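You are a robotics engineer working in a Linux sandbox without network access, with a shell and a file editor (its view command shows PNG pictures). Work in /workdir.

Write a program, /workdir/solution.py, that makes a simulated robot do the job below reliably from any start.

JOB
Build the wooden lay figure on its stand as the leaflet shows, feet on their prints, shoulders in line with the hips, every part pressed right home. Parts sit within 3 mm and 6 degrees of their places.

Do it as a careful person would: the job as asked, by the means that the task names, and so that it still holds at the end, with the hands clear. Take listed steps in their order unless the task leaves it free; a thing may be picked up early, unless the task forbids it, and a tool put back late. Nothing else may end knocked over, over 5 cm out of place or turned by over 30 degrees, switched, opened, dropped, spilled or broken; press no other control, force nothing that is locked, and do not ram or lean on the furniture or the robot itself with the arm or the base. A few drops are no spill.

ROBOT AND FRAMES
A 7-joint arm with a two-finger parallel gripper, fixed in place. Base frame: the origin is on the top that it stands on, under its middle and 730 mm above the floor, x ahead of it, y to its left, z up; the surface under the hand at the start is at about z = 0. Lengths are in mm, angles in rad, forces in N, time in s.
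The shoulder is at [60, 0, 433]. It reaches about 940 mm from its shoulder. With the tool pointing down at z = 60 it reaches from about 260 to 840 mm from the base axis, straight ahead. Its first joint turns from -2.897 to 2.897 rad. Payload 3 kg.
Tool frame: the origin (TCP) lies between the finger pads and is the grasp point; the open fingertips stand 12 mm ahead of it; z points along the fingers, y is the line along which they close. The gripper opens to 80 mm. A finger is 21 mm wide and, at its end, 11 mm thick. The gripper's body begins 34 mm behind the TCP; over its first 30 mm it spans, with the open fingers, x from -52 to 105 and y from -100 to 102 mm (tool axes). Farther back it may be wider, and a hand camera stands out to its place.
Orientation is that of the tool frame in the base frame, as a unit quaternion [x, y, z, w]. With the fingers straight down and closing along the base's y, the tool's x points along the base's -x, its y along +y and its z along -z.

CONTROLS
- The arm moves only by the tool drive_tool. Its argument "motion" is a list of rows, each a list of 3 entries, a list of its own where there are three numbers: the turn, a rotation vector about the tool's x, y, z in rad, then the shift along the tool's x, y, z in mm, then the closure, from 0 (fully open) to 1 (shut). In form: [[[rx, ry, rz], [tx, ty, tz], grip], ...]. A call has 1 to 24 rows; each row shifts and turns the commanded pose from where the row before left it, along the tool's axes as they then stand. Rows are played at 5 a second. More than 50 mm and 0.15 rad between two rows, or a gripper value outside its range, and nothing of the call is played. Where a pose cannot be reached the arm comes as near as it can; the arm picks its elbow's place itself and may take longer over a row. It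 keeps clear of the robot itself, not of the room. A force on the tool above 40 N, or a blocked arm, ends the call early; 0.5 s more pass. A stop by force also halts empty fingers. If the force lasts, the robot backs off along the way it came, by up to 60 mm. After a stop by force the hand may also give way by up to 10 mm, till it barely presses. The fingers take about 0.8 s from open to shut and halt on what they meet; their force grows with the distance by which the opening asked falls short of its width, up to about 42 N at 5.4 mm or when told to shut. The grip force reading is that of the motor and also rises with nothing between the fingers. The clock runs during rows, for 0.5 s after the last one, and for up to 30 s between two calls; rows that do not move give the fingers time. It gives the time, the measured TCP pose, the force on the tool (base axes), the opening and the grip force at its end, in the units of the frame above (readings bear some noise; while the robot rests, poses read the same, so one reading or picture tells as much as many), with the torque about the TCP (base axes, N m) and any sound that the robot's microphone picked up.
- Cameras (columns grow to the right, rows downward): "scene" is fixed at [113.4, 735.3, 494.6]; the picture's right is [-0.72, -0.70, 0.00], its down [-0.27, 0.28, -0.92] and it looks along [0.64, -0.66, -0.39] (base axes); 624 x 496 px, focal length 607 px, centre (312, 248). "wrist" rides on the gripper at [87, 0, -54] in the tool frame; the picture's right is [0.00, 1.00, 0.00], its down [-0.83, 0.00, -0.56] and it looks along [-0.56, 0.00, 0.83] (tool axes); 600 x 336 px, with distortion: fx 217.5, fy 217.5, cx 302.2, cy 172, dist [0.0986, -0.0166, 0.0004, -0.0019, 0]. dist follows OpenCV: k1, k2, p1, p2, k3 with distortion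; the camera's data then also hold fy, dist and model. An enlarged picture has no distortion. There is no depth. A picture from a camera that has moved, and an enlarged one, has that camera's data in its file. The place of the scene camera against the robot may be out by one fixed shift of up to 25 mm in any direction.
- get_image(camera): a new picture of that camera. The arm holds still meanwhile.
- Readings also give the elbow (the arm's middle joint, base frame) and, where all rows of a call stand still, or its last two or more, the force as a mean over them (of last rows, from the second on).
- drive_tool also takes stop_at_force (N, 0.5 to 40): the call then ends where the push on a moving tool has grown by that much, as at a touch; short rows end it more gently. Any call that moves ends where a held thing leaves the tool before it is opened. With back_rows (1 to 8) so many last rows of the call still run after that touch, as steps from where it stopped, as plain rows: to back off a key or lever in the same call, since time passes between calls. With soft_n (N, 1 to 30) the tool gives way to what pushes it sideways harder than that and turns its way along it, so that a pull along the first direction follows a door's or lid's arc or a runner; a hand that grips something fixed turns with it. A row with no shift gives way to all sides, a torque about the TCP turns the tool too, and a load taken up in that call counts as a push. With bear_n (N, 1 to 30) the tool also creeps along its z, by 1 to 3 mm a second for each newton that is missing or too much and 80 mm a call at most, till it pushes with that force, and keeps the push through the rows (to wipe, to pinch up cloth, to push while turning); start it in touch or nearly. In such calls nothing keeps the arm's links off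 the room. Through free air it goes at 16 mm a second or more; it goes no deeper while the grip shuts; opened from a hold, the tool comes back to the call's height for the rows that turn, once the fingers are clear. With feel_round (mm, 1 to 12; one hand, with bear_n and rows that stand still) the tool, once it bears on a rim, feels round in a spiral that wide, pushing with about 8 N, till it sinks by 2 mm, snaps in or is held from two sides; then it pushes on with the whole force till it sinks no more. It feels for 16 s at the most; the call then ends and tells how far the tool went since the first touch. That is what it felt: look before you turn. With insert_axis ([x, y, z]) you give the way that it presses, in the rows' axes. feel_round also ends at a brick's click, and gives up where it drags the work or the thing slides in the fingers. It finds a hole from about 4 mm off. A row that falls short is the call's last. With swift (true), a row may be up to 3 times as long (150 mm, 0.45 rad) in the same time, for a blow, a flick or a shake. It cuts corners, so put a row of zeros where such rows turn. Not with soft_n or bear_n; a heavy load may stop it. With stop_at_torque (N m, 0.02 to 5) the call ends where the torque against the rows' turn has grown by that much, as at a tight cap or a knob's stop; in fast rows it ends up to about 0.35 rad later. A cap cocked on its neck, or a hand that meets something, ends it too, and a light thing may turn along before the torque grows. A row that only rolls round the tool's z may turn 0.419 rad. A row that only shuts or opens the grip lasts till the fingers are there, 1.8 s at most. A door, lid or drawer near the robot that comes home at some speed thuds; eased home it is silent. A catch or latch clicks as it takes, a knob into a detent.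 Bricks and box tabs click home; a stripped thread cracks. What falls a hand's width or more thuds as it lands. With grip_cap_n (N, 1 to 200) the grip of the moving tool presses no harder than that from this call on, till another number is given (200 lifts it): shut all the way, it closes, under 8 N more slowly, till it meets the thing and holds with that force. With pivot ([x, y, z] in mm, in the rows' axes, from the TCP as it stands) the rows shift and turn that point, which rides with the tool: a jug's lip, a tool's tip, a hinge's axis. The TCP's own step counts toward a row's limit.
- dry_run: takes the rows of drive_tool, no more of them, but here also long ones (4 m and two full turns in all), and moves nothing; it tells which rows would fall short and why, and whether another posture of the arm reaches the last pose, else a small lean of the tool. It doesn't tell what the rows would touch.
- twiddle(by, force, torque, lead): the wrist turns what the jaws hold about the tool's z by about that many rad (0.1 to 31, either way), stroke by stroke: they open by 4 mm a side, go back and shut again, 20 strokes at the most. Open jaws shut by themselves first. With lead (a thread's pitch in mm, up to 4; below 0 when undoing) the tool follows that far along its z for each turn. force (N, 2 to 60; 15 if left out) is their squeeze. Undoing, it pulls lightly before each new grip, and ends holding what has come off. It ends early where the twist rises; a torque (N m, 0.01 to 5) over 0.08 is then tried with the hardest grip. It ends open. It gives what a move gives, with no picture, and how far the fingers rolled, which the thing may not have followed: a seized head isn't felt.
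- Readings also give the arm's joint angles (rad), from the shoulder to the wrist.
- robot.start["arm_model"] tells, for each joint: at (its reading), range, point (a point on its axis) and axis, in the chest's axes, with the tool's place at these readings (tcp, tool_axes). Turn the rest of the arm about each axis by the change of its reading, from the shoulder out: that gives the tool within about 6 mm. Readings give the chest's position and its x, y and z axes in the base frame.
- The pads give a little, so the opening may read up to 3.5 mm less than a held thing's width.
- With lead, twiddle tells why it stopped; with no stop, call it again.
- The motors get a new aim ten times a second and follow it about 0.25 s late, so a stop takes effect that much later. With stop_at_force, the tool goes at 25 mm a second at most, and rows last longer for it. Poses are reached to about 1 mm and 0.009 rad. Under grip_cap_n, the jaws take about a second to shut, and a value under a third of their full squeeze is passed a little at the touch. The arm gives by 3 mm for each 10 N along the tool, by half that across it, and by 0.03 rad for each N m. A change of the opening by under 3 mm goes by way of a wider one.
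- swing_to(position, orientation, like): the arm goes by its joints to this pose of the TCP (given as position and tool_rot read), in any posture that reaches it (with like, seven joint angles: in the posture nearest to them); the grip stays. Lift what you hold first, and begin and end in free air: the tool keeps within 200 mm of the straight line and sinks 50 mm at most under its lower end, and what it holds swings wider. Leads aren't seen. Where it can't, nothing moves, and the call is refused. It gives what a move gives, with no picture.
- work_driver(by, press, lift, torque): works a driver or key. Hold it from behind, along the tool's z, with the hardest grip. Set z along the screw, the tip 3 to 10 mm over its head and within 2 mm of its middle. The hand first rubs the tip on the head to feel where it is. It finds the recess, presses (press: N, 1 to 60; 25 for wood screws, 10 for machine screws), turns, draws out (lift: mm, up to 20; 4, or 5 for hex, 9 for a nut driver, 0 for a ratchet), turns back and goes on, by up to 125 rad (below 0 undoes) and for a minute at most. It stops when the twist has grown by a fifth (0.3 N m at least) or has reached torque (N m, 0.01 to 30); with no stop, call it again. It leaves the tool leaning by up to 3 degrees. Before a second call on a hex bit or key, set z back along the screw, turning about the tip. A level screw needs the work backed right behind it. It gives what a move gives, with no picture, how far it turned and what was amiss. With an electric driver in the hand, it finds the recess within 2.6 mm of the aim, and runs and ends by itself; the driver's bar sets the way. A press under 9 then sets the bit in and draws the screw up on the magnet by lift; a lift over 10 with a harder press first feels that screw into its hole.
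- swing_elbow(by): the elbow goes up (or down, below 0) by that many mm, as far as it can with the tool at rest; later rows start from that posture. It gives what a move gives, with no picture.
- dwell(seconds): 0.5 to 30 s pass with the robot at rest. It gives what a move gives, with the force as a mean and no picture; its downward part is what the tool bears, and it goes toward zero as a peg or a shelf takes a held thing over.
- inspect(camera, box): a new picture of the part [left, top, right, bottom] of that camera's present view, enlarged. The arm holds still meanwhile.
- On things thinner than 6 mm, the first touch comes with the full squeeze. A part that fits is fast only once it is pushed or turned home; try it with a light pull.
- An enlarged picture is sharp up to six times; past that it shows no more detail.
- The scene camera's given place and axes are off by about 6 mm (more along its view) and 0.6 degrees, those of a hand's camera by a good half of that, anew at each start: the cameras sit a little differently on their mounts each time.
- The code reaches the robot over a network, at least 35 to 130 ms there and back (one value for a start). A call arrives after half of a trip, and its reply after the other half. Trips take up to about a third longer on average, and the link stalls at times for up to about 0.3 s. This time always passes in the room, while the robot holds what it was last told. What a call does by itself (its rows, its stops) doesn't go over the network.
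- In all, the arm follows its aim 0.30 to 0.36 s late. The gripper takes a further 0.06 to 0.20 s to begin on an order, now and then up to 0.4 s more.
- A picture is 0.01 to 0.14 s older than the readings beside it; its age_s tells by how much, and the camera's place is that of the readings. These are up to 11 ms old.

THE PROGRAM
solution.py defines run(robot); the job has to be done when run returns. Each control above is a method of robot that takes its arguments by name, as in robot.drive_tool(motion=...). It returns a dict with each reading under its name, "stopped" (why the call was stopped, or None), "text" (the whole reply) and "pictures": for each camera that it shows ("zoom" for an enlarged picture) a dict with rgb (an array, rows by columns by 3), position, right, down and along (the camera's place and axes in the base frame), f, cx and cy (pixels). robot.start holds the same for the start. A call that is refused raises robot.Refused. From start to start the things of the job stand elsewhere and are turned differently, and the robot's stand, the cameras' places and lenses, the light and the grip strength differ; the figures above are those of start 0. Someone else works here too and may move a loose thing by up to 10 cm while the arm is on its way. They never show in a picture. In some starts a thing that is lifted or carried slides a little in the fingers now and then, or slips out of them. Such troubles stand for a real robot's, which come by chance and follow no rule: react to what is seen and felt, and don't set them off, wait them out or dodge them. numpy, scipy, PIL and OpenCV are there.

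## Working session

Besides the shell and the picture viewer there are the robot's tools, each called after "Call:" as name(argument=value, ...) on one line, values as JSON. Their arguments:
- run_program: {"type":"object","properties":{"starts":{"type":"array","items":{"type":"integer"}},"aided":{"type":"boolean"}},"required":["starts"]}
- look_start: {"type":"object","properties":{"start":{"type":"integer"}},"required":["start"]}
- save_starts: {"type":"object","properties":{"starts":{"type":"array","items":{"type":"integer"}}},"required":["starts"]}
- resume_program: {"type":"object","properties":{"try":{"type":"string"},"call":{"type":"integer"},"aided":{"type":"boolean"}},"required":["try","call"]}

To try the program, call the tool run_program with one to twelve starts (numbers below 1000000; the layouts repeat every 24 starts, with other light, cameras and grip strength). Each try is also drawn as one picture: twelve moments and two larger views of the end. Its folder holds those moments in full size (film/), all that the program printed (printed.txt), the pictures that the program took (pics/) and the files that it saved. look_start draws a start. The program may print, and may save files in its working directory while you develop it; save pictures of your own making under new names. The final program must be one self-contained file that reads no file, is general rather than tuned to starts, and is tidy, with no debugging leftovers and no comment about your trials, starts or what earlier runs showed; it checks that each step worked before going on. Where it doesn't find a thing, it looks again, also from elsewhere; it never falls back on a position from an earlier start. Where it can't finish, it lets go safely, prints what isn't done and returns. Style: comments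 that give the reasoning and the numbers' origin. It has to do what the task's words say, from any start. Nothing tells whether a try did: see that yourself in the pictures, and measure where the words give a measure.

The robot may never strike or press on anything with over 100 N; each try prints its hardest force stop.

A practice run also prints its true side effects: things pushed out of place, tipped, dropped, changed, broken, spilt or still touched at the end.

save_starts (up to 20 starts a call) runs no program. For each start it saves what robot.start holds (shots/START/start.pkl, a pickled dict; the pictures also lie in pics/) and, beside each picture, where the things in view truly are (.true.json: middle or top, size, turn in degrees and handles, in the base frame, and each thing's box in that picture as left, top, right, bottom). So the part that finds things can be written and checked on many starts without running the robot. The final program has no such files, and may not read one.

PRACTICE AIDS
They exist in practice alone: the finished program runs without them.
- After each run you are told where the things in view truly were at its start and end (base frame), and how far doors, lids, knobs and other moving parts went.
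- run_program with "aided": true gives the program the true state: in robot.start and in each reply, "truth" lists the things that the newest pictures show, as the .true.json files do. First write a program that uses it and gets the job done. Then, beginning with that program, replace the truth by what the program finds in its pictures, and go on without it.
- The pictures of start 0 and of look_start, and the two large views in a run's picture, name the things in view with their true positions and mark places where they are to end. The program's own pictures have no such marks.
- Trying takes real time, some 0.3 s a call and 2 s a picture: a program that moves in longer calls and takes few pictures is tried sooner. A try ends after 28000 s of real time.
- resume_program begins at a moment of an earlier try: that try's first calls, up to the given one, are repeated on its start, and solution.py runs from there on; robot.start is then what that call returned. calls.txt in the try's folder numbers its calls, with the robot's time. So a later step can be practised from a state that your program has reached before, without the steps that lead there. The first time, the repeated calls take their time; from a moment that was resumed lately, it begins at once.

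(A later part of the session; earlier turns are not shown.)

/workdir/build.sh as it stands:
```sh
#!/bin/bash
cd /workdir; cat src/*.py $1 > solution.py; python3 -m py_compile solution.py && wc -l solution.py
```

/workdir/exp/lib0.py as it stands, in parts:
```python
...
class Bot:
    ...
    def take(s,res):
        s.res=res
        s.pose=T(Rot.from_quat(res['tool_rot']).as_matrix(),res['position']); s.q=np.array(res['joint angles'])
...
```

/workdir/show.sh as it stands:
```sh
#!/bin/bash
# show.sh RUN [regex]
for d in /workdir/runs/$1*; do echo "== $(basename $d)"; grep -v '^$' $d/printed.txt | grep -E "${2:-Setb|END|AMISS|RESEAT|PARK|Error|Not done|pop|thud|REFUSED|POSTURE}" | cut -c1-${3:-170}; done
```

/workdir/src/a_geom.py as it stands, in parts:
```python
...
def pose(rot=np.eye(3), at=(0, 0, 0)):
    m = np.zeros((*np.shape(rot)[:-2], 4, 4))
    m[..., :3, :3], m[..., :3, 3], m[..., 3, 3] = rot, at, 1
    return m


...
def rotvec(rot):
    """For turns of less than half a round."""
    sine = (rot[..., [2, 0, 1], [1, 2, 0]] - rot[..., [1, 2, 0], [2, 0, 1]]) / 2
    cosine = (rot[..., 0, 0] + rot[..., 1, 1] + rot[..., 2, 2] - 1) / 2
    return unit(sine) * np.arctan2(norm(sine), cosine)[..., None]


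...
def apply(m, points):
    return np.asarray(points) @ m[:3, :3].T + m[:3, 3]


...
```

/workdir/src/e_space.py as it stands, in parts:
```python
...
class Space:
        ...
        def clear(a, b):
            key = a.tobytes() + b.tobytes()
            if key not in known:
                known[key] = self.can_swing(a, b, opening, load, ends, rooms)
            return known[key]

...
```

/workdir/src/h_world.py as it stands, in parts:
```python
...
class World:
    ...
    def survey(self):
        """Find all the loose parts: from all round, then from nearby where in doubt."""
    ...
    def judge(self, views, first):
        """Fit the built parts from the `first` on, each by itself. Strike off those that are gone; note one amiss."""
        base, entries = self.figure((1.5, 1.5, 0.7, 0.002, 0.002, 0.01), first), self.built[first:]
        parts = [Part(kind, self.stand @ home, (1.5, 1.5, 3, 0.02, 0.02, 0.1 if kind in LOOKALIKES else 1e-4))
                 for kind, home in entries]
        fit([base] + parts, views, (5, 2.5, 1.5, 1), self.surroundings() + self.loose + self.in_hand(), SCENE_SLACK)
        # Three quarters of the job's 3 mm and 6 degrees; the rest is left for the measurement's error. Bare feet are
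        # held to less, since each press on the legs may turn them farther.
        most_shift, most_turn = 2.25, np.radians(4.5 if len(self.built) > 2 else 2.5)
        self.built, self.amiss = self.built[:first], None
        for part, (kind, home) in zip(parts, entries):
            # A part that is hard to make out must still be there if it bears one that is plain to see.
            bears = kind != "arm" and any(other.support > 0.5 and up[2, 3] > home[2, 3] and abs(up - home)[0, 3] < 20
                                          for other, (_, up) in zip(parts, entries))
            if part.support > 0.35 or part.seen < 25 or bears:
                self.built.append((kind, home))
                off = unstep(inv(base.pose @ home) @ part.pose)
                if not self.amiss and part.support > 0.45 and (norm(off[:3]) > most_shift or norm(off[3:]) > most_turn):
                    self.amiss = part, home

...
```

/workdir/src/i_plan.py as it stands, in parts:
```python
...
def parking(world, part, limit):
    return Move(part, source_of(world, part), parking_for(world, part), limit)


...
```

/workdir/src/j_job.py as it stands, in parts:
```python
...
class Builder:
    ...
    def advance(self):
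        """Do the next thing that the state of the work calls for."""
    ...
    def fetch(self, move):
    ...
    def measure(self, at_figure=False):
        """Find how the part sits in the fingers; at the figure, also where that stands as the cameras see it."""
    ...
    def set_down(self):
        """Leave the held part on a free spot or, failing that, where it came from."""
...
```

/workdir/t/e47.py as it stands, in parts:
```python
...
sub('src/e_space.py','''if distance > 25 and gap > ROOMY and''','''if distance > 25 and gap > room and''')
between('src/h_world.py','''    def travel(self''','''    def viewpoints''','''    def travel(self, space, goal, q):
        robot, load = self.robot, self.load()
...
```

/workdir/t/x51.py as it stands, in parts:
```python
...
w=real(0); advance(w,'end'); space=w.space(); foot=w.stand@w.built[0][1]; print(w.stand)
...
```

```bash
cd /workdir && python3 - <<'E'
from t.edit import *
sub('src/h_world.py',"np.radians(4.5 if len(self.built) > 2 else 2.5)","np.radians(4.5 if len(self.built) > 2 else 3.5)")
E
(timeout 575 ./py t/lying.py 2 25 foot > v/ly1.txt 2>&1 &) ; timeout 575 ./py t/lying.py 3 6 shin thigh waist neck head pelvis chest arm | grep -E "FAIL|LOOP|P:.*P:|w2[67] |w38|w34 .*head"; cat v/ly1.txt
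```

```text
7 waist 0 [125. -18.] 3.9 w26 c3,10 t31>56 7s
21 pelvis 0 [-38.  79.] P:head(0) 0.1 w25 c0,2 t8>12 | P:pelvis(90) 8.1 w38 c0,7 t29>65 | 0.8 w33 c0,2 t54>34 8s
9 waist 0 [-305.   62.] 3.5 w26 c6,8 t43>45 4s
2 waist 0 [158.  68.] 3.0 w26 c-6,2 t1>89 3s
16 neck 0 [106. -72.] P:head(0) 0.3 w25 c0,2 t10>12 | P:neck(90) 8.8 w26 c-6,8 t35>19 | 3.4 w13 c-6,7 t0>89 38s
8 waist 0 [-59.  44.] P:waist(90) 6.0 w27 c-3,7 t15>0 | 2.5 w26 c-6,2 t0>89 24s
23 waist 0 [209. -25.] 2.5 w26 c-6,2 t1>89 4s
13 pelvis 0 [ 95. -53.] P:pelvis(90) 7.8 w38 c0,7 t29>65 | 1.3 w33 c0,2 t0>89 5s
21 arm 2 [-125.  -64.] P:neck(0) 2.3 w13 c0,8 t44>45 | **FAIL 32s
3 neck 0 [-25. -75.] P:neck(90) 7.8 w26 c-6,8 t35>20 | 3.4 w13 c-6,7 t0>89 24s
20 foot 0 [ -54. -155.] P:foot(90) 12.2 w30 c3,10 t8>12 | P:foot(90) 5.8 w15 c6,7 t0>0 | P:foot(0) 5.5 w15 c-3,11 t32>56 | 0.8 w15 c0,8 t0>0 35s
7 foot 2 [-72.  88.] P:foot(35) 2.7 w15 c-6,7 t0>55 | 0.8 w15 c0,8 t0>0 9s
17 foot 2 [59. -9.] P:foot(25) 3.2 w15 c-6,8 t0>64 | 0.8 w15 c0,8 t0>0 9s
16 foot 2 [ 16. -80.] P:foot(35) 2.8 w15 c-6,7 t0>55 | 0.8 w15 c0,8 t0>0 8s
13 foot 2 [ 53. -91.] P:thigh(0) 0.2 w23 c0,2 t23>23 | P:foot(90) 4.2 w15 c-6,7 t15>15 | P:foot(90) 5.9 w15 c-6,7 t15>15 | P:foot(90) 7.9 w15 c-6,7 t15>15 | P:foot(35) 6.4 w15 c-6,11 t19>35 | 0.8 w15 c0,8 t0>0 45s
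21 foot 1 [109.  12.] P:pelvis(0) 2.3 w5 c0,8 t1>0 | P:foot(35) 2.6 w15 c-6,7 t0>55 | 0.9 w15 c0,8 t12>12 27s
11 foot 1 [ 37. -15.] P:foot(35) 4.7 w5 c-6,8 t0>55 | 0.8 w15 c0,8 t0>0 8s
15 foot 2 [-184.   14.] P:neck(0) 6.6 w5 c-6,8 t38>34 | P:head(90) 2.5 w25 c0,5 t5>0 | **FAIL 42s
10 foot 2 [-100.   58.] P:foot(90) 4.0 w15 c-6,7 t15>15 | P:foot(35) 3.2 w15 c-6,7 t0>55 | 0.8 w15 c0,8 t0>0 15s
23 foot 1 [-237.   -9.] P:foot(90) 6.6 w30 c-3,7 t19>20 | P:foot(35) 3.1 w15 c-6,7 t0>55 | 0.8 w15 c0,8 t0>0 18s
9 foot 0 [-305.  108.] P:foot(0) 3.4 w15 c-3,10 t55>34 | 0.8 w15 c0,8 t0>0 12s
10 foot 2 [ -1. -67.] P:foot(90) 4.9 w15 c6,10 t0>0 | P:foot(35) 3.2 w15 c-6,7 t0>55 | 0.8 w15 c0,8 t0>0 24s
4 foot 1 [-115.  159.] P:foot(90) 3.9 w15 c6,7 t0>0 | P:foot(35) 4.0 w15 c6,10 t19>35 | 0.8 w15 c0,8 t0>0 10s
23 foot 0 [-36. -62.] P:foot(90) 8.9 w15 c-6,10 t13>15 | P:foot(90) 5.9 w15 c-6,7 t15>15 | P:shin(0) 0.0 w18 c0,2 t0>0 | P:foot(90) 7.9 w15 c-6,7 t15>15 | P:foot(90) 9.9 w15 c-6,7 t15>15 | P:foot(0) 6.3 w15 c-6,10 t54>34 | 1.0 w15 c0,8 t12>11 88s
```

```bash
cd /workdir && cat > exp/ends.py <<'E'


def run(controls):
    b=Builder(controls); w=b.world
    while not b.surveyed: b.advance()
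    G=globals(); H=holds
    G['holds']=lambda p:[h for h in H(p) if h[2]==2.5]
    for n in range(4):
        w.parked.clear()
        p=next(p for p in w.loose if p.kind!='arm' and p.pose[2,2]<.7)
        try:
            m=parking(w,p,13); print(p.kind,'grip %.1f'%m.cost,m.width,m.contact,np.degrees(np.arccos(-m.take.tool[2,2])),np.degrees(np.arccos(-m.leave.tool[2,2])))
            if m.cost>13: break
            b.fetch(m); print('w',b.robot.opening); b.measure(); d=w.held.pose@m.final
            print('measure %.2f'%w.held.support,np.round(apply(d,m.contact)-m.contact,1),np.round(np.degrees(rotvec(d)),1)); b.set_down()
        except Trouble as e: print('trouble',e,b.robot.opening); b.robot.opening<1.5 and setattr(w,'held',None)
        w.survey()
E
./build.sh exp/ends.py
```

```text
2240 solution.py
```

Call:
run_program(starts=[12,9], aided=true)

```text
start 12: the program crashed; ended at 103 s after 55 calls; force stops 0; side effects: none; picture: runs/045_start12/film.png
truly, at the start (base frame, mm): wooden pelvis middle [97.0, 385.0, 27.0], turned -58.0 degrees; wooden arm middle [238.0, 259.0, 73.0], turned -135.0 degrees; wooden arm middle [292.0, 313.0, 73.0], turned 45.0 degrees; wooden foot middle [266.0, 692.0, 15.0], turned -78.0 degrees; wooden shin middle [280.0, 571.0, 41.0], turned 85.0 degrees; wooden thigh middle [422.0, 527.0, 45.0], turned -153.0 degrees; wooden foot middle [207.0, 624.0, 15.0], turned 103.0 degrees; wooden shin middle [545.0, 499.0, 41.0], turned 40.0 degrees; wooden thigh middle [386.0, 675.0, 45.0], turned -88.0 degrees; waist ball middle [166.0, 582.0, 16.0], turned 89.0 degrees; wooden chest middle [124.0, 269.0, 35.0], turned 130.0 degrees; neck piece middle [317.0, 375.0, 21.0], turned 114.0 degrees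; egg-shaped head middle [537.0, 675.0, 25.0], turned -103.0 degrees; figure stand middle [340.0, 481.0, 23.0], turned -135.0 degrees; lay figure work mat middle [332.0, 488.0, 59.0], turned -135.0 degrees; lay figure leaflet middle [549.0, 251.0, 133.0], turned -130.0 degrees
truly, at the end (base frame, mm): wooden pelvis middle [97.0, 385.0, 27.0], turned -58.0 degrees; wooden arm middle [238.0, 259.0, 73.0], turned -135.0 degrees; wooden arm middle [292.0, 313.0, 73.0], turned 45.0 degrees; wooden foot middle [266.0, 692.0, 15.0], turned -78.0 degrees; wooden shin middle [280.0, 571.0, 41.0], turned 85.0 degrees; wooden thigh middle [422.0, 527.0, 45.0], turned -153.0 degrees; wooden foot middle [207.0, 624.0, 15.0], turned 103.0 degrees; wooden shin middle [545.0, 499.0, 41.0], turned 40.0 degrees; wooden thigh middle [386.0, 675.0, 45.0], turned -88.0 degrees; waist ball middle [166.0, 582.0, 16.0], turned 89.0 degrees; wooden chest middle [124.0, 269.0, 35.0], turned 130.0 degrees; neck piece middle [317.0, 375.0, 21.0], turned 114.0 degrees; egg-shaped head middle [537.0, 675.0, 25.0], turned -103.0 degrees; lay figure work mat middle [332.0, 488.0, 59.0], turned -135.0 degrees; figure stand middle [340.0, 481.0, 23.0], turned -135.0 degrees
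Traceback (most recent call last):
  File "solution.py", line 2233, in run
    p=next(p for p in w.loose if p.kind!='arm' and p.pose[2,2]<.7)
StopIteration

start 9: the program crashed; ended at 109 s after 57 calls; force stops 0; side effects: none; picture: runs/045_start9/film.png
truly, at the start (base frame, mm): wooden pelvis middle [650.0, 396.0, 23.0], turned 16.0 degrees; wooden arm middle [252.0, 115.0, 73.0], turned -180.0 degrees; wooden arm middle [328.0, 115.0, 73.0], turned 0.0 degrees; wooden foot middle [740.0, 298.0, 23.0], turned 166.0 degrees; wooden shin middle [460.0, 347.0, 41.0], turned -12.0 degrees; wooden thigh middle [783.0, 240.0, 45.0], turned -179.0 degrees; wooden foot middle [595.0, 334.0, 23.0], turned 79.0 degrees; wooden shin middle [285.0, 238.0, 41.0], turned 34.0 degrees; wooden thigh middle [523.0, 366.0, 45.0], turned -71.0 degrees; waist ball middle [436.0, 296.0, 22.0], turned -130.0 degrees; wooden chest middle [634.0, 149.0, 35.0], turned 58.0 degrees; neck piece middle [483.0, 395.0, 7.0], turned -1.0 degrees; egg-shaped head middle [761.0, 185.0, 25.0], turned 19.0 degrees; lay figure leaflet middle [429.0, -109.0, 133.0], turned -170.0 degrees; figure stand middle [480.0, 200.0, 23.0], turned 180.0 degrees; lay figure work mat middle [480.0, 210.0, 59.0], turned -180.0 degrees
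truly, at the end (base frame, mm): wooden pelvis middle [650.0, 396.0, 23.0], turned 16.0 degrees; wooden arm middle [252.0, 115.0, 73.0], turned -180.0 degrees; wooden arm middle [328.0, 115.0, 73.0], turned 0.0 degrees; wooden foot middle [740.0, 298.0, 23.0], turned 166.0 degrees; wooden shin middle [460.0, 347.0, 41.0], turned -12.0 degrees; wooden thigh middle [783.0, 240.0, 45.0], turned -179.0 degrees; wooden foot middle [595.0, 334.0, 23.0], turned 79.0 degrees; wooden shin middle [285.0, 238.0, 41.0], turned 34.0 degrees; wooden thigh middle [523.0, 366.0, 45.0], turned -71.0 degrees; waist ball middle [436.0, 296.0, 22.0], turned -130.0 degrees; wooden chest middle [634.0, 149.0, 35.0], turned 58.0 degrees; neck piece middle [483.0, 395.0, 7.0], turned -1.0 degrees; egg-shaped head middle [761.0, 185.0, 25.0], turned 19.0 degrees; figure stand middle [480.0, 200.0, 23.0], turned 180.0 degrees; lay figure work mat middle [480.0, 210.0, 59.0], turned -180.0 degrees
Traceback (most recent call last):
  File "solution.py", line 2235, in run
    m=parking(w,p,13); print(p.kind,'grip %.1f'%m.cost,m.width,m.contact,np.degrees(np.arccos(-m.take.tool[2,2])),np.degrees(np.arccos(-m.leave.tool[2,2])))
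                                                       ^^^^^^^
AttributeError: 'Move' object has no attribute 'width'
```

```bash
cd /workdir && cat > exp/ends.py <<'E'


def run(controls):
    b=Builder(controls); w=b.world
    while not b.surveyed: b.advance()
    G=globals(); H=holds; R=restings
    def go(kind,ends):
        w.parked.clear()
        G['holds']=(lambda p:[h for h in H(p) if h[2]==2.5]) if ends else H
        G['restings']=lambda k,n:[r for r in R(k,n) if r[2]==2][2*(k=='foot'):]
        p=min((p for p in w.loose if p.kind==kind),key=lambda p:p.pose[2,2])
        try:
            m=parking(w,p,13); print(p.kind,'tilt %.0f'%np.degrees(np.arccos(p.pose[2,2])),'ends',ends,'grip %.1f'%m.cost)
            if m.cost>13: return
            print('  ',m.width,m.contact,np.round(np.degrees(np.arccos([-m.take.tool[2,2],-m.leave.tool[2,2]]))))
            b.fetch(m); b.measure(); d=w.held.pose@m.final
            print('   w',b.robot.opening,'measure %.2f'%w.held.support,np.round(apply(d,m.contact)-m.contact,1),np.round(np.degrees(rotvec(d)),1)); b.set_down()
        except Trouble as e:
            print('trouble',e,b.robot.opening)
            if b.robot.opening<1.5: w.held=None
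            if w.held: b.set_down()
        w.survey()
    for kind in ('neck','waist','head','foot','pelvis'):
        go(kind,0); go(kind,1)
E
./build.sh exp/ends.py
```

```text
2247 solution.py
```

Call:
run_program(starts=[0], aided=true)

```text
start 0: the program ran to its end; ended at 558 s after 266 calls; force stops 0; side effects: none; picture: runs/046_start0/film.png
truly, at the start (base frame, mm): wooden pelvis middle [754.0, 234.0, 27.0], turned 65.0 degrees; wooden arm middle [402.0, 15.0, 73.0], turned -180.0 degrees; wooden arm middle [478.0, 15.0, 73.0], turned 0.0 degrees; wooden foot middle [758.0, -22.0, 23.0], turned 158.0 degrees; wooden shin middle [678.0, 221.0, 41.0], turned -148.0 degrees; wooden thigh middle [784.0, 130.0, 45.0], turned 125.0 degrees; wooden foot middle [735.0, 92.0, 23.0], turned 71.0 degrees; wooden shin middle [573.0, 302.0, 33.0], turned -60.0 degrees; wooden thigh middle [641.0, 268.0, 45.0], turned 131.0 degrees; waist ball middle [439.0, 60.0, 22.0], turned -40.0 degrees; wooden chest middle [501.0, 203.0, 35.0], turned -27.0 degrees; neck piece middle [392.0, 72.0, 21.0], turned -83.0 degrees; egg-shaped head middle [872.0, 150.0, 25.0], turned 70.0 degrees; figure stand middle [630.0, 100.0, 23.0], turned 180.0 degrees; lay figure work mat middle [630.0, 110.0, 59.0], turned -180.0 degrees; lay figure leaflet middle [559.0, -201.0, 133.0], turned 178.0 degrees
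truly, at the end (base frame, mm): wooden pelvis middle [754.0, 234.0, 27.0], turned 65.0 degrees; wooden arm middle [402.0, 15.0, 73.0], turned 180.0 degrees; wooden arm middle [478.0, 15.0, 73.0], turned 0.0 degrees; wooden foot middle [758.0, -22.0, 23.0], turned 158.0 degrees; wooden shin middle [678.0, 221.0, 41.0], turned -148.0 degrees; wooden thigh middle [784.0, 130.0, 45.0], turned 125.0 degrees; wooden foot middle [735.0, 92.0, 23.0], turned 71.0 degrees; wooden shin middle [573.0, 302.0, 33.0], turned -60.0 degrees; wooden thigh middle [641.0, 268.0, 45.0], turned 131.0 degrees; waist ball middle [427.0, 202.0, 18.0], turned -163.0 degrees; wooden chest middle [501.0, 203.0, 35.0], turned -27.0 degrees; neck piece middle [363.0, 223.0, 15.0], turned 44.0 degrees; egg-shaped head middle [872.0, 150.0, 25.0], turned 70.0 degrees; lay figure work mat middle [630.0, 110.0, 59.0], turned 180.0 degrees; figure stand middle [630.0, 100.0, 23.0], turned 180.0 degrees
neck tilt 1 ends 0 grip 5.3
   13.4 [-3.   0.   8.5] [34. 55.]
   w 12.8 measure 0.80 [-3.7  0.6  0.1] [ 0.2 -3.4  0.1]
neck tilt 95 ends 1 grip 7.2
   26.0 [ 0  0 10] [5. 0.]
   w 25.0 measure 0.80 [-0.9  0.8  0.9] [-0.1 -2.5  0.5]
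waist tilt 1 ends 0 grip 10.3
   5 [-6  0 11] [57. 33.]
   w 3.2 measure 0.69 [-0.4  0.3  0.5] [-0.8  0.8 -1.3]
waist tilt 80 ends 1 grip 6.1
   27.0 [0 0 7] [10. 15.]
   w 26.3 measure 0.88 [-0.6  0.8  0.4] [ 3.5  1.1 -0.2]
head tilt 1 ends 0 grip inf
head tilt 1 ends 1 grip inf
foot tilt 1 ends 0 grip inf
foot tilt 1 ends 1 grip inf
pelvis tilt 2 ends 0 grip inf
pelvis tilt 2 ends 1 grip inf
```

```bash
cd /workdir && ./build.sh exp/t2.py
```

```text
2316 solution.py
```

Call:
run_program(starts=[120,121,122,123,124,125,126,127,128,129], aided=true)

```text
start 120: the program ran to its end; ended at 912 s after 587 calls; force stops 0; side effects: none; picture: runs/047_start120/film.png
truly, at the start (base frame, mm): wooden pelvis middle [754.0, 234.0, 27.0], turned 65.0 degrees; wooden arm middle [402.0, 15.0, 73.0], turned -180.0 degrees; wooden arm middle [478.0, 15.0, 73.0], turned 0.0 degrees; wooden foot middle [758.0, -22.0, 23.0], turned 158.0 degrees; wooden shin middle [678.0, 221.0, 41.0], turned -148.0 degrees; wooden thigh middle [784.0, 130.0, 45.0], turned 125.0 degrees; wooden foot middle [735.0, 92.0, 23.0], turned 71.0 degrees; wooden shin middle [573.0, 302.0, 33.0], turned -60.0 degrees; wooden thigh middle [641.0, 268.0, 45.0], turned 131.0 degrees; waist ball middle [439.0, 60.0, 22.0], turned -40.0 degrees; wooden chest middle [501.0, 203.0, 35.0], turned -27.0 degrees; neck piece middle [392.0, 72.0, 21.0], turned -83.0 degrees; egg-shaped head middle [872.0, 150.0, 25.0], turned 70.0 degrees; figure stand middle [630.0, 100.0, 23.0], turned 180.0 degrees; lay figure leaflet middle [559.0, -201.0, 133.0], turned 178.0 degrees; lay figure work mat middle [630.0, 110.0, 59.0], turned -180.0 degrees
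truly, at the end (base frame, mm): wooden pelvis middle [630.0, 100.0, 187.0], turned -179.0 degrees; wooden arm middle [592.0, 99.0, 213.0], turned -178.0 degrees; wooden arm middle [668.0, 101.0, 213.0], turned 1.0 degrees; wooden foot middle [616.0, 110.0, 43.0], turned -179.0 degrees; wooden shin middle [616.0, 100.0, 81.0], turned 7.0 degrees; wooden thigh middle [645.0, 100.0, 141.0], turned 63.0 degrees; wooden foot middle [645.0, 110.0, 43.0], turned -180.0 degrees; wooden shin middle [645.0, 100.0, 81.0], turned -107.0 degrees; wooden thigh middle [616.0, 100.0, 141.0], turned 23.0 degrees; waist ball middle [630.0, 100.0, 210.0], turned -79.0 degrees; wooden chest middle [630.0, 100.0, 240.0], turned 1.0 degrees; neck piece middle [630.0, 100.0, 271.0], turned -159.0 degrees; egg-shaped head middle [630.0, 100.0, 291.0], turned -171.0 degrees; lay figure leaflet middle [559.0, -201.0, 133.0], turned 178.0 degrees; figure stand middle [630.0, 100.0, 23.0], turned -180.0 degrees

start 121: the program ran to its end; ended at 1121 s after 619 calls; force stops 0; side effects: none; picture: runs/047_start121/film.png
truly, at the start (base frame, mm): wooden pelvis middle [276.0, 198.0, 27.0], turned -125.0 degrees; wooden arm middle [380.0, 118.0, 73.0], turned -135.0 degrees; wooden arm middle [434.0, 172.0, 73.0], turned 45.0 degrees; wooden foot middle [656.0, 589.0, 23.0], turned 4.0 degrees; wooden shin middle [400.0, 426.0, 41.0], turned -18.0 degrees; wooden thigh middle [360.0, 365.0, 45.0], turned 32.0 degrees; wooden foot middle [441.0, 596.0, 8.0], turned -37.0 degrees; wooden shin middle [619.0, 525.0, 41.0], turned -145.0 degrees; wooden thigh middle [775.0, 445.0, 45.0], turned 166.0 degrees; waist ball middle [542.0, 204.0, 22.0], turned -19.0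 degrees; wooden chest middle [310.0, 119.0, 35.0], turned -102.0 degrees; neck piece middle [351.0, 52.0, 21.0], turned -175.0 degrees; egg-shaped head middle [455.0, 440.0, 25.0], turned -176.0 degrees; figure stand middle [481.0, 339.0, 23.0], turned -135.0 degrees; lay figure work mat middle [474.0, 346.0, 59.0], turned -135.0 degrees; lay figure leaflet middle [675.0, 109.0, 133.0], turned -139.0 degrees
truly, at the end (base frame, mm): wooden pelvis middle [481.0, 340.0, 187.0], turned -134.0 degrees; wooden arm middle [454.0, 313.0, 213.0], turned -135.0 degrees; wooden arm middle [508.0, 367.0, 213.0], turned 45.0 degrees; wooden foot middle [484.0, 357.0, 43.0], turned -135.0 degrees; wooden shin middle [470.0, 330.0, 81.0], turned 80.0 degrees; wooden thigh middle [491.0, 350.0, 141.0], turned -85.0 degrees; wooden foot middle [464.0, 337.0, 43.0], turned -135.0 degrees; wooden shin middle [491.0, 350.0, 81.0], turned 51.0 degrees; wooden thigh middle [470.0, 330.0, 141.0], turned -11.0 degrees; waist ball middle [481.0, 340.0, 210.0], turned 75.0 degrees; wooden chest middle [481.0, 340.0, 240.0], turned 45.0 degrees; neck piece middle [481.0, 340.0, 271.0], turned 171.0 degrees; egg-shaped head middle [481.0, 340.0, 291.0], turned 141.0 degrees; lay figure leaflet middle [675.0, 109.0, 133.0], turned -139.0 degrees

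start 122: the program ran to its end; ended at 1288 s after 718 calls; force stops 0; side effects: none; picture: runs/047_start122/film.png
truly, at the start (base frame, mm): wooden pelvis middle [251.0, 113.0, 24.0], turned 109.0 degrees; wooden arm middle [309.0, 189.0, 73.0], turned -135.0 degrees; wooden arm middle [423.0, 205.0, 14.0], turned 114.0 degrees; wooden foot middle [550.0, 674.0, 23.0], turned 138.0 degrees; wooden shin middle [371.0, 563.0, 41.0], turned -142.0 degrees; wooden thigh middle [653.0, 565.0, 45.0], turned -164.0 degrees; wooden foot middle [178.0, 424.0, 23.0], turned -82.0 degrees; wooden shin middle [407.0, 549.0, 41.0], turned -66.0 degrees; wooden thigh middle [502.0, 590.0, 45.0], turned -68.0 degrees; waist ball middle [242.0, 444.0, 22.0], turned 147.0 degrees; wooden chest middle [169.0, 303.0, 35.0], turned -7.0 degrees; neck piece middle [233.0, 335.0, 21.0], turned -35.0 degrees; egg-shaped head middle [272.0, 501.0, 25.0], turned 178.0 degrees; figure stand middle [410.0, 410.0, 23.0], turned -135.0 degrees; lay figure work mat middle [403.0, 417.0, 59.0], turned -135.0 degrees
truly, at the end (base frame, mm): wooden pelvis middle [409.0, 411.0, 187.0], turned 45.0 degrees; wooden arm middle [382.0, 384.0, 213.0], turned -135.0 degrees; wooden arm middle [436.0, 438.0, 213.0], turned 45.0 degrees; wooden foot middle [413.0, 428.0, 43.0], turned -135.0 degrees; wooden shin middle [420.0, 421.0, 81.0], turned -141.0 degrees; wooden thigh middle [420.0, 421.0, 141.0], turned 28.0 degrees; wooden foot middle [392.0, 407.0, 43.0], turned -136.0 degrees; wooden shin middle [399.0, 400.0, 81.0], turned -74.0 degrees; wooden thigh middle [399.0, 400.0, 141.0], turned 95.0 degrees; waist ball middle [409.0, 411.0, 210.0], turned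 174.0 degrees; wooden chest middle [409.0, 411.0, 240.0], turned 45.0 degrees; neck piece middle [409.0, 411.0, 271.0], turned -37.0 degrees; egg-shaped head middle [409.0, 411.0, 291.0], turned 90.0 degrees; lay figure leaflet middle [594.0, 176.0, 133.0], turned -140.0 degrees

start 123: the program ran to its end; ended at 910 s after 542 calls; force stops 0; side effects: none; picture: runs/047_start123/film.png
truly, at the start (base frame, mm): wooden pelvis middle [300.0, -174.0, 24.0], turned -95.0 degrees; wooden arm middle [276.0, -114.0, 12.0], turned -68.0 degrees; wooden arm middle [428.0, -85.0, 73.0], turned 0.0 degrees; wooden foot middle [781.0, 146.0, 23.0], turned -65.0 degrees; wooden shin middle [862.0, -112.0, 41.0], turned -171.0 degrees; wooden thigh middle [701.0, 164.0, 45.0], turned -5.0 degrees; wooden foot middle [441.0, 47.0, 23.0], turned -12.0 degrees; wooden shin middle [842.0, 85.0, 41.0], turned 70.0 degrees; wooden thigh middle [819.0, -123.0, 45.0], turned -8.0 degrees; waist ball middle [564.0, 193.0, 17.0], turned -177.0 degrees; wooden chest middle [560.0, 108.0, 35.0], turned 94.0 degrees; neck piece middle [294.0, -86.0, 21.0], turned -59.0 degrees; egg-shaped head middle [632.0, 132.0, 25.0], turned 68.0 degrees; lay figure leaflet middle [612.0, -295.0, 133.0], turned -176.0 degrees
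truly, at the end (base frame, mm): wooden pelvis middle [580.0, 0.0, 187.0], turned -180.0 degrees; wooden arm middle [542.0, -1.0, 213.0], turned -180.0 degrees; wooden arm middle [618.0, 0.0, 213.0], turned 0.0 degrees; wooden foot middle [594.0, 9.0, 43.0], turned 180.0 degrees; wooden shin middle [594.0, 0.0, 81.0], turned 1.0 degrees; wooden thigh middle [565.0, 0.0, 141.0], turned 84.0 degrees; wooden foot middle [565.0, 9.0, 43.0], turned 180.0 degrees; wooden shin middle [565.0, 0.0, 81.0], turned 62.0 degrees; wooden thigh middle [594.0, 0.0, 141.0], turned 175.0 degrees; waist ball middle [580.0, 0.0, 210.0], turned 171.0 degrees; wooden chest middle [580.0, 0.0, 240.0], turned 0.0 degrees; neck piece middle [580.0, 0.0, 271.0], turned 80.0 degrees; egg-shaped head middle [580.0, -1.0, 291.0], turned -12.0 degrees

start 124: the program ran to its end; ended at 1089 s after 625 calls; force stops 0; side effects: none; picture: runs/047_start124/film.png
truly, at the start (base frame, mm): wooden pelvis middle [407.0, 494.0, 27.0], turned 43.0 degrees; wooden arm middle [275.0, 275.0, 33.0], turned -121.0 degrees; wooden arm middle [292.0, 243.0, 73.0], turned 45.0 degrees; wooden foot middle [431.0, 741.0, 23.0], turned -62.0 degrees; wooden shin middle [481.0, 413.0, 41.0], turned 83.0 degrees; wooden thigh middle [234.0, 548.0, 45.0], turned -11.0 degrees; wooden foot middle [325.0, 609.0, 23.0], turned 0.0 degrees; wooden shin middle [537.0, 477.0, 41.0], turned -47.0 degrees; wooden thigh middle [518.0, 523.0, 45.0], turned 58.0 degrees; waist ball middle [35.0, 349.0, 22.0], turned 103.0 degrees; wooden chest middle [158.0, 361.0, 35.0], turned 146.0 degrees; neck piece middle [357.0, 220.0, 21.0], turned 70.0 degrees; egg-shaped head middle [421.0, 333.0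, 25.0], turned 68.0 degrees; figure stand middle [339.0, 410.0, 23.0], turned -135.0 degrees; lay figure work mat middle [332.0, 417.0, 59.0], turned -135.0 degrees
truly, at the end (base frame, mm): wooden pelvis middle [339.0, 410.0, 187.0], turned 45.0 degrees; wooden arm middle [312.0, 383.0, 213.0], turned -135.0 degrees; wooden arm middle [366.0, 438.0, 213.0], turned 45.0 degrees; wooden foot middle [322.0, 407.0, 43.0], turned -135.0 degrees; wooden shin middle [329.0, 400.0, 81.0], turned 104.0 degrees; wooden thigh middle [349.0, 421.0, 141.0], turned 153.0 degrees; wooden foot middle [342.0, 428.0, 43.0], turned -135.0 degrees; wooden shin middle [349.0, 421.0, 81.0], turned 88.0 degrees; wooden thigh middle [329.0, 400.0, 141.0], turned -36.0 degrees; waist ball middle [339.0, 410.0, 210.0], turned -80.0 degrees; wooden chest middle [339.0, 410.0, 240.0], turned -135.0 degrees; neck piece middle [339.0, 410.0, 271.0], turned -20.0 degrees; egg-shaped head middle [339.0, 410.0, 291.0], turned 164.0 degrees

start 125: the program ran to its end; ended at 929 s after 572 calls; force stops 0; side effects: none; picture: runs/047_start125/film.png
truly, at the start (base frame, mm): wooden pelvis middle [255.0, 286.0, 27.0], turned -99.0 degrees; wooden arm middle [309.0, 118.0, 73.0], turned -135.0 degrees; wooden arm middle [363.0, 172.0, 73.0], turned 45.0 degrees; wooden foot middle [591.0, 337.0, 23.0], turned 71.0 degrees; wooden shin middle [370.0, 527.0, 41.0], turned -150.0 degrees; wooden thigh middle [680.0, 416.0, 45.0], turned -146.0 degrees; wooden foot middle [454.0, 581.0, 23.0], turned 99.0 degrees; wooden shin middle [554.0, 272.0, 41.0], turned -120.0 degrees; wooden thigh middle [610.0, 565.0, 45.0], turned -92.0 degrees; waist ball middle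 [278.0, 442.0, 22.0], turned -77.0 degrees; wooden chest middle [175.0, 346.0, 35.0], turned -150.0 degrees; neck piece middle [487.0, 269.0, 21.0], turned 74.0 degrees; egg-shaped head middle [360.0, 47.0, 17.0], turned -35.0 degrees; lay figure leaflet middle [610.0, 141.0, 133.0], turned -136.0 degrees
truly, at the end (base frame, mm): wooden pelvis middle [410.0, 338.0, 187.0], turned 45.0 degrees; wooden arm middle [383.0, 311.0, 213.0], turned -135.0 degrees; wooden arm middle [437.0, 365.0, 213.0], turned 45.0 degrees; wooden foot middle [393.0, 335.0, 43.0], turned -134.0 degrees; wooden shin middle [400.0, 328.0, 81.0], turned 70.0 degrees; wooden thigh middle [400.0, 328.0, 141.0], turned 22.0 degrees; wooden foot middle [414.0, 356.0, 43.0], turned -135.0 degrees; wooden shin middle [421.0, 349.0, 81.0], turned 53.0 degrees; wooden thigh middle [421.0, 349.0, 141.0], turned 100.0 degrees; waist ball middle [410.0, 338.0, 210.0], turned 71.0 degrees; wooden chest middle [410.0, 338.0, 240.0], turned -135.0 degrees; neck piece middle [410.0, 338.0, 271.0], turned 157.0 degrees; egg-shaped head middle [411.0, 338.0, 291.0], turned -82.0 degrees

start 126: the program ran to its end; ended at 970 s after 564 calls; force stops 0; side effects: none; picture: runs/047_start126/film.png
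truly, at the start (base frame, mm): wooden pelvis middle [541.0, 353.0, 27.0], turned -60.0 degrees; wooden arm middle [252.0, 115.0, 73.0], turned -180.0 degrees; wooden arm middle [328.0, 115.0, 73.0], turned 0.0 degrees; wooden foot middle [773.0, 81.0, 23.0], turned -54.0 degrees; wooden shin middle [815.0, 333.0, 33.0], turned 118.0 degrees; wooden thigh middle [765.0, 256.0, 45.0], turned -13.0 degrees; wooden foot middle [304.0, 220.0, 23.0], turned -97.0 degrees; wooden shin middle [528.0, 90.0, 41.0], turned -100.0 degrees; wooden thigh middle [744.0, 182.0, 45.0], turned -110.0 degrees; waist ball middle [386.0, 232.0, 22.0], turned -105.0 degrees; wooden chest middle [609.0, 400.0, 27.0], turned -2.0 degrees; neck piece middle [244.0, 54.0, 21.0], turned -152.0 degrees; egg-shaped head middle [461.0, 65.0, 25.0], turned 100.0 degrees; lay figure leaflet middle [541.0, -93.0, 133.0], turned -174.0 degrees; figure stand middle [480.0, 200.0, 23.0], turned 180.0 degrees; lay figure work mat middle [480.0, 210.0, 59.0], turned -180.0 degrees
truly, at the end (base frame, mm): wooden pelvis middle [479.0, 200.0, 187.0], turned -180.0 degrees; wooden arm middle [441.0, 199.0, 213.0], turned -180.0 degrees; wooden arm middle [518.0, 200.0, 213.0], turned 0.0 degrees; wooden foot middle [465.0, 209.0, 43.0], turned 180.0 degrees; wooden shin middle [465.0, 199.0, 81.0], turned -64.0 degrees; wooden thigh middle [494.0, 200.0, 141.0], turned -152.0 degrees; wooden foot middle [494.0, 209.0, 43.0], turned -180.0 degrees; wooden shin middle [494.0, 200.0, 81.0], turned 85.0 degrees; wooden thigh middle [465.0, 199.0, 141.0], turned 78.0 degrees; waist ball middle [479.0, 200.0, 210.0], turned 52.0 degrees; wooden chest middle [479.0, 200.0, 240.0], turned 0.0 degrees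; neck piece middle [479.0, 200.0, 271.0], turned 29.0 degrees; egg-shaped head middle [479.0, 200.0, 290.0], turned -131.0 degrees

start 127: the program ran to its end; ended at 1150 s after 657 calls; force stops 0; side effects: none; picture: runs/047_start127/film.png
truly, at the start (base frame, mm): wooden pelvis middle [282.0, 95.0, 27.0], turned -12.0 degrees; wooden arm middle [352.0, 15.0, 73.0], turned -180.0 degrees; wooden arm middle [506.0, -6.0, 33.0], turned 158.0 degrees; wooden foot middle [623.0, 200.0, 23.0], turned -82.0 degrees; wooden shin middle [586.0, 263.0, 41.0], turned -127.0 degrees; wooden thigh middle [848.0, 55.0, 45.0], turned -136.0 degrees; wooden foot middle [873.0, 113.0, 23.0], turned 19.0 degrees; wooden shin middle [873.0, 235.0, 41.0], turned 57.0 degrees; wooden thigh middle [820.0, 140.0, 45.0], turned -20.0 degrees; waist ball middle [442.0, -34.0, 22.0], turned 133.0 degrees; wooden chest middle [591.0, -1.0, 35.0], turned -147.0 degrees; neck piece middle [473.0, 212.0, 21.0], turned -58.0 degrees; egg-shaped head middle [366.0, 56.0, 25.0], turned 110.0 degrees
truly, at the end (base frame, mm): wooden pelvis middle [580.0, 100.0, 187.0], turned -180.0 degrees; wooden arm middle [542.0, 100.0, 213.0], turned -179.0 degrees; wooden arm middle [618.0, 100.0, 213.0], turned 1.0 degrees; wooden foot middle [595.0, 109.0, 43.0], turned -180.0 degrees; wooden shin middle [595.0, 100.0, 81.0], turned -72.0 degrees; wooden thigh middle [595.0, 100.0, 141.0], turned 156.0 degrees; wooden foot middle [566.0, 109.0, 43.0], turned -180.0 degrees; wooden shin middle [566.0, 100.0, 81.0], turned -138.0 degrees; wooden thigh middle [566.0, 100.0, 141.0], turned 170.0 degrees; waist ball middle [580.0, 100.0, 210.0], turned -61.0 degrees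; wooden chest middle [580.0, 100.0, 240.0], turned 1.0 degrees; neck piece middle [580.0, 100.0, 271.0], turned -67.0 degrees; egg-shaped head middle [580.0, 100.0, 291.0], turned -17.0 degrees

start 128: the program ran to its end; ended at 1217 s after 638 calls; force stops 0; side effects: none; picture: runs/047_start128/film.png
truly, at the start (base frame, mm): wooden pelvis middle [686.0, 344.0, 23.0], turned 172.0 degrees; wooden arm middle [240.0, 128.0, 15.0], turned -25.0 degrees; wooden arm middle [378.0, 65.0, 73.0], turned 0.0 degrees; wooden foot middle [743.0, 349.0, 15.0], turned -178.0 degrees; wooden shin middle [686.0, 46.0, 41.0], turned 97.0 degrees; wooden thigh middle [749.0, 265.0, 45.0], turned -66.0 degrees; wooden foot middle [501.0, 351.0, 15.0], turned -28.0 degrees; wooden shin middle [368.0, 231.0, 41.0], turned 132.0 degrees; wooden thigh middle [830.0, 16.0, 45.0], turned -173.0 degrees; waist ball middle [567.0, 327.0, 22.0], turned -71.0 degrees; wooden chest middle [536.0, 255.0, 35.0], turned -58.0 degrees; egg-shaped head middle [426.0, 120.0, 25.0], turned -19.0 degrees; figure stand middle [530.0, 150.0, 23.0], turned -180.0 degrees; lay figure work mat middle [530.0, 160.0, 59.0], turned -180.0 degrees; lay figure leaflet middle [539.0, -163.0, 133.0], turned -176.0 degrees
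truly, at the end (base frame, mm): wooden pelvis middle [530.0, 150.0, 187.0], turned -179.0 degrees; wooden arm middle [568.0, 150.0, 213.0], turned 0.0 degrees; wooden arm middle [492.0, 150.0, 213.0], turned -178.0 degrees; wooden foot middle [545.0, 160.0, 43.0], turned 179.0 degrees; wooden shin middle [515.0, 150.0, 81.0], turned 14.0 degrees; wooden thigh middle [545.0, 150.0, 141.0], turned 112.0 degrees; wooden foot middle [515.0, 159.0, 43.0], turned -180.0 degrees; wooden shin middle [545.0, 150.0, 81.0], turned 70.0 degrees; wooden thigh middle [515.0, 150.0, 141.0], turned 21.0 degrees; waist ball middle [530.0, 150.0, 210.0], turned -103.0 degrees; wooden chest middle [530.0, 150.0, 241.0], turned 180.0 degrees; neck piece middle [530.0, 150.0, 271.0], turned 98.0 degrees; egg-shaped head middle [399.0, 147.0, 25.0], turned -18.0 degrees; lay figure leaflet middle [539.0, -163.0, 133.0], turned -176.0 degrees; figure stand middle [530.0, 150.0, 23.0], turned -180.0 degrees; lay figure work mat middle [530.0, 160.0, 59.0], turned -180.0 degrees

start 129: the program ran to its end; ended at 904 s after 528 calls; force stops 0; side effects: none; picture: runs/047_start129/film.png
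truly, at the start (base frame, mm): wooden pelvis middle [650.0, 396.0, 23.0], turned 16.0 degrees; wooden arm middle [252.0, 115.0, 73.0], turned -180.0 degrees; wooden arm middle [328.0, 115.0, 73.0], turned 0.0 degrees; wooden foot middle [740.0, 298.0, 23.0], turned 166.0 degrees; wooden shin middle [460.0, 347.0, 41.0], turned -12.0 degrees; wooden thigh middle [783.0, 240.0, 45.0], turned -179.0 degrees; wooden foot middle [595.0, 334.0, 23.0], turned 79.0 degrees; wooden shin middle [285.0, 238.0, 41.0], turned 34.0 degrees; wooden thigh middle [523.0, 366.0, 45.0], turned -71.0 degrees; waist ball middle [436.0, 296.0, 22.0], turned -130.0 degrees; wooden chest middle [634.0, 149.0, 35.0], turned 58.0 degrees; neck piece middle [483.0, 395.0, 7.0], turned -1.0 degrees; egg-shaped head middle [761.0, 185.0, 25.0], turned 19.0 degrees; lay figure leaflet middle [429.0, -109.0, 133.0], turned -170.0 degrees; figure stand middle [480.0, 200.0, 23.0], turned 180.0 degrees; lay figure work mat middle [480.0, 210.0, 59.0], turned -180.0 degrees
truly, at the end (base frame, mm): wooden pelvis middle [480.0, 199.0, 187.0], turned 0.0 degrees; wooden arm middle [442.0, 200.0, 213.0], turned 179.0 degrees; wooden arm middle [518.0, 199.0, 213.0], turned -1.0 degrees; wooden foot middle [466.0, 209.0, 43.0], turned -180.0 degrees; wooden shin middle [495.0, 199.0, 81.0], turned 141.0 degrees; wooden thigh middle [466.0, 199.0, 141.0], turned 5.0 degrees; wooden foot middle [494.0, 209.0, 43.0], turned -178.0 degrees; wooden shin middle [466.0, 199.0, 81.0], turned 18.0 degrees; wooden thigh middle [495.0, 199.0, 141.0], turned -11.0 degrees; waist ball middle [480.0, 199.0, 210.0], turned 87.0 degrees; wooden chest middle [480.0, 199.0, 240.0], turned -1.0 degrees; neck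 piece middle [480.0, 199.0, 271.0], turned -173.0 degrees; egg-shaped head middle [480.0, 200.0, 290.0], turned 111.0 degrees
```

```bash
cd /workdir && ./show.sh 047 'Setb|END|AMISS|RESEAT|PARK|Error|Not done|built|pop|thud|REFUSED' 130 | awk '!s[$0]++ || /==/' | head -70; ./show.sh 047_start128 '.' 220 | awk -F'[# ]' '$2>=480 || /Setb/' | grep -v judge | head -30
```

```text
== 047_start120
#225 t374   PARK
The figure is built.
#587 t912 END built 13 setbacks 0 open 0 cpu 132
== 047_start121
#60 t140   PARK
Setback: a move was stopped (stopped in row 7: the held thing left the tool; the commanded pose is now the measured one).
#205 t449     . drive_tool stopped in row 10: the held thing left the tool; t F [-0.1, -0.1, 1.0] w 0.2 ['heard: thud']
Setback: a carry was stopped (stopped in row 10: the held thing left the tool; the commanded pose is now the measured one).
#619 t1121 END built 13 setbacks 2 open 0 cpu 333
== 047_start122
Setback: the arm is caught.
#442 t804   PARK
#504 t930   PARK
Setback: the arm needs another grip.
#718 t1288 END built 13 setbacks 2 open 0 cpu 220
== 047_start123
#112 t218     . drive_tool  F [0.2, 0.6, 0.1] w 31.3 ['heard: pop']
#542 t910 END built 13 setbacks 0 open 0 cpu 158
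== 047_start124
Setback: the arm is no longer where it was.
#403 t719   PARK
#625 t1089 END built 13 setbacks 1 open 0 cpu 177
== 047_start125
#572 t928 END built 13 setbacks 0 open 0 cpu 142
== 047_start126
#248 t452     . drive_tool  F [1.0, -0.7, -0.1] w 21.5 ['heard: snap, pop']
#564 t970 END built 13 setbacks 0 open 0 cpu 146
== 047_start127
#88 t206   PARK
#170 t371     . drive_tool stopped in row 14: the force on the tool changed b F [0.4, 0.2, -3.9] w 16.5 ['heard: snap, pop']
Setback: the arm isn't as it was seen.
#657 t1150 END built 13 setbacks 2 open 0 cpu 219
== 047_start128
#387 t684   PARK
#525 t938   PARK
Setback: there is no clear way for the arm.
Setback: there is no place to look from.
#629 t1159   PARK
Not done: head not on the figure.
#638 t1217 END built 12 setbacks 10 open 0 cpu 766
== 047_start129
#386 t678   REFUSED [ 0.95 -0.21 -0.07  2.67 -0.97  0.5  -2.41] [361.93 337.56 331.14]
#387 t678   REFUSED [ 0.04 -0.45  0.77  2.43 -1.79 -0.04 -1.45] [355.3  436.8  486.02]
#528 t904 END built 13 setbacks 0 open 0 cpu 174
#480 t868   lifted w 16.5
#482 t868   measure 0.81 slide [ 0.6  0.  -0.2] [0.6 0.9 1.7] w 16.5 
#482 t868   mount cost 0.6 tilt 13
#490 t882   measure 0.74 slide [ 0.7  0.  -0. ] [ 0.  -0.3  1.9] w 16.5 
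#493 t885   measure 0.69 slide [ 0.5 -0.1  0. ] [0.1 0.2 1.5] w 16.5 fig 0.67/98 stand [-0.4  0.2  0.1] y0.3
#500 t897   press False 0.1:1,-0,1 0.1:0,-0,2
#502 t897   measure 0.70 slide [ 0.6  0.  -0.1] [-0.  -0.9  1.1] w 16.5 
#506 t901   HOME arm 11 open 0
#506 t901   TRUE arm[ 38.1  -0.2 184.4] y179.7 t2.0 | arm[-37.8   1.1 184.4] y-0.3 t2.0
#506 t901 FETCH neck [193. 116.   7.] cost 4.9 w13 c0,8 t11>15 skew 0 to [415. 262.  16.]
#515 t924   refit 0.72 [-0.4 -0.  -0.4]
#523 t938   lifted w 13.5
#525 t938   measure 0.84 slide [-2.2  0.5 -0. ] [-0.8 -0.8 -2.9] w 13.5 
#525 t938   PARK
#579 t1042 survey 13s 2 of 2 strays 0 head[426 120] neck_[413 274]
#579 t1042 FETCH neck [413. 274.  15.] cost 4.3 w13 c-6,8 t5>89 skew 0 to [530. 150. 258.]
#584 t1068   refit 0.81 [ 0.1  0.1 -0.2]
#588 t1078   lifted w 12.5
#590 t1078   measure 0.72 slide [-2.  -0.   0.7] [-0.2 -0.7 -0.1] w 12.5 
#590 t1078   mount cost 1.6 tilt 91
#599 t1094   measure 0.85 slide [-1.7 -0.1  0.4] [-0.2  0.1  0.1] w 12.5 
#602 t1097   measure 0.84 slide [-1.7 -0.1  0.4] [-0.1  0.1 -0. ] w 12.5 fig 0.62/58 stand [0.3 0.8 0.3] y0.0
#603 t1101     . drive_tool  F [-0.5, 0.1, 2.9] w 12.5 ['heard: snap']
#605 t1104   press True -0.9:-0,0,3 -1.0:0,1,7
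#609 t1108   HOME neck 12 open 0
#609 t1108   TRUE piece[ -0.2  -0.6 242.3] y-82.0 t0.0
#609 t1108 FETCH head [426. 120.  26.] cost 1.0 w25 c-3,2 t10>12 skew 0 to [530. 151. 274.]
#621 t1145   refit 0.88 [ 0.2  0.3 -0.3]
#627 t1159   lifted w 23.2
#629 t1159   measure 0.83 slide [-0.8  0.   0.5] [-0.1  1.2  0.1] w 23.2 
```

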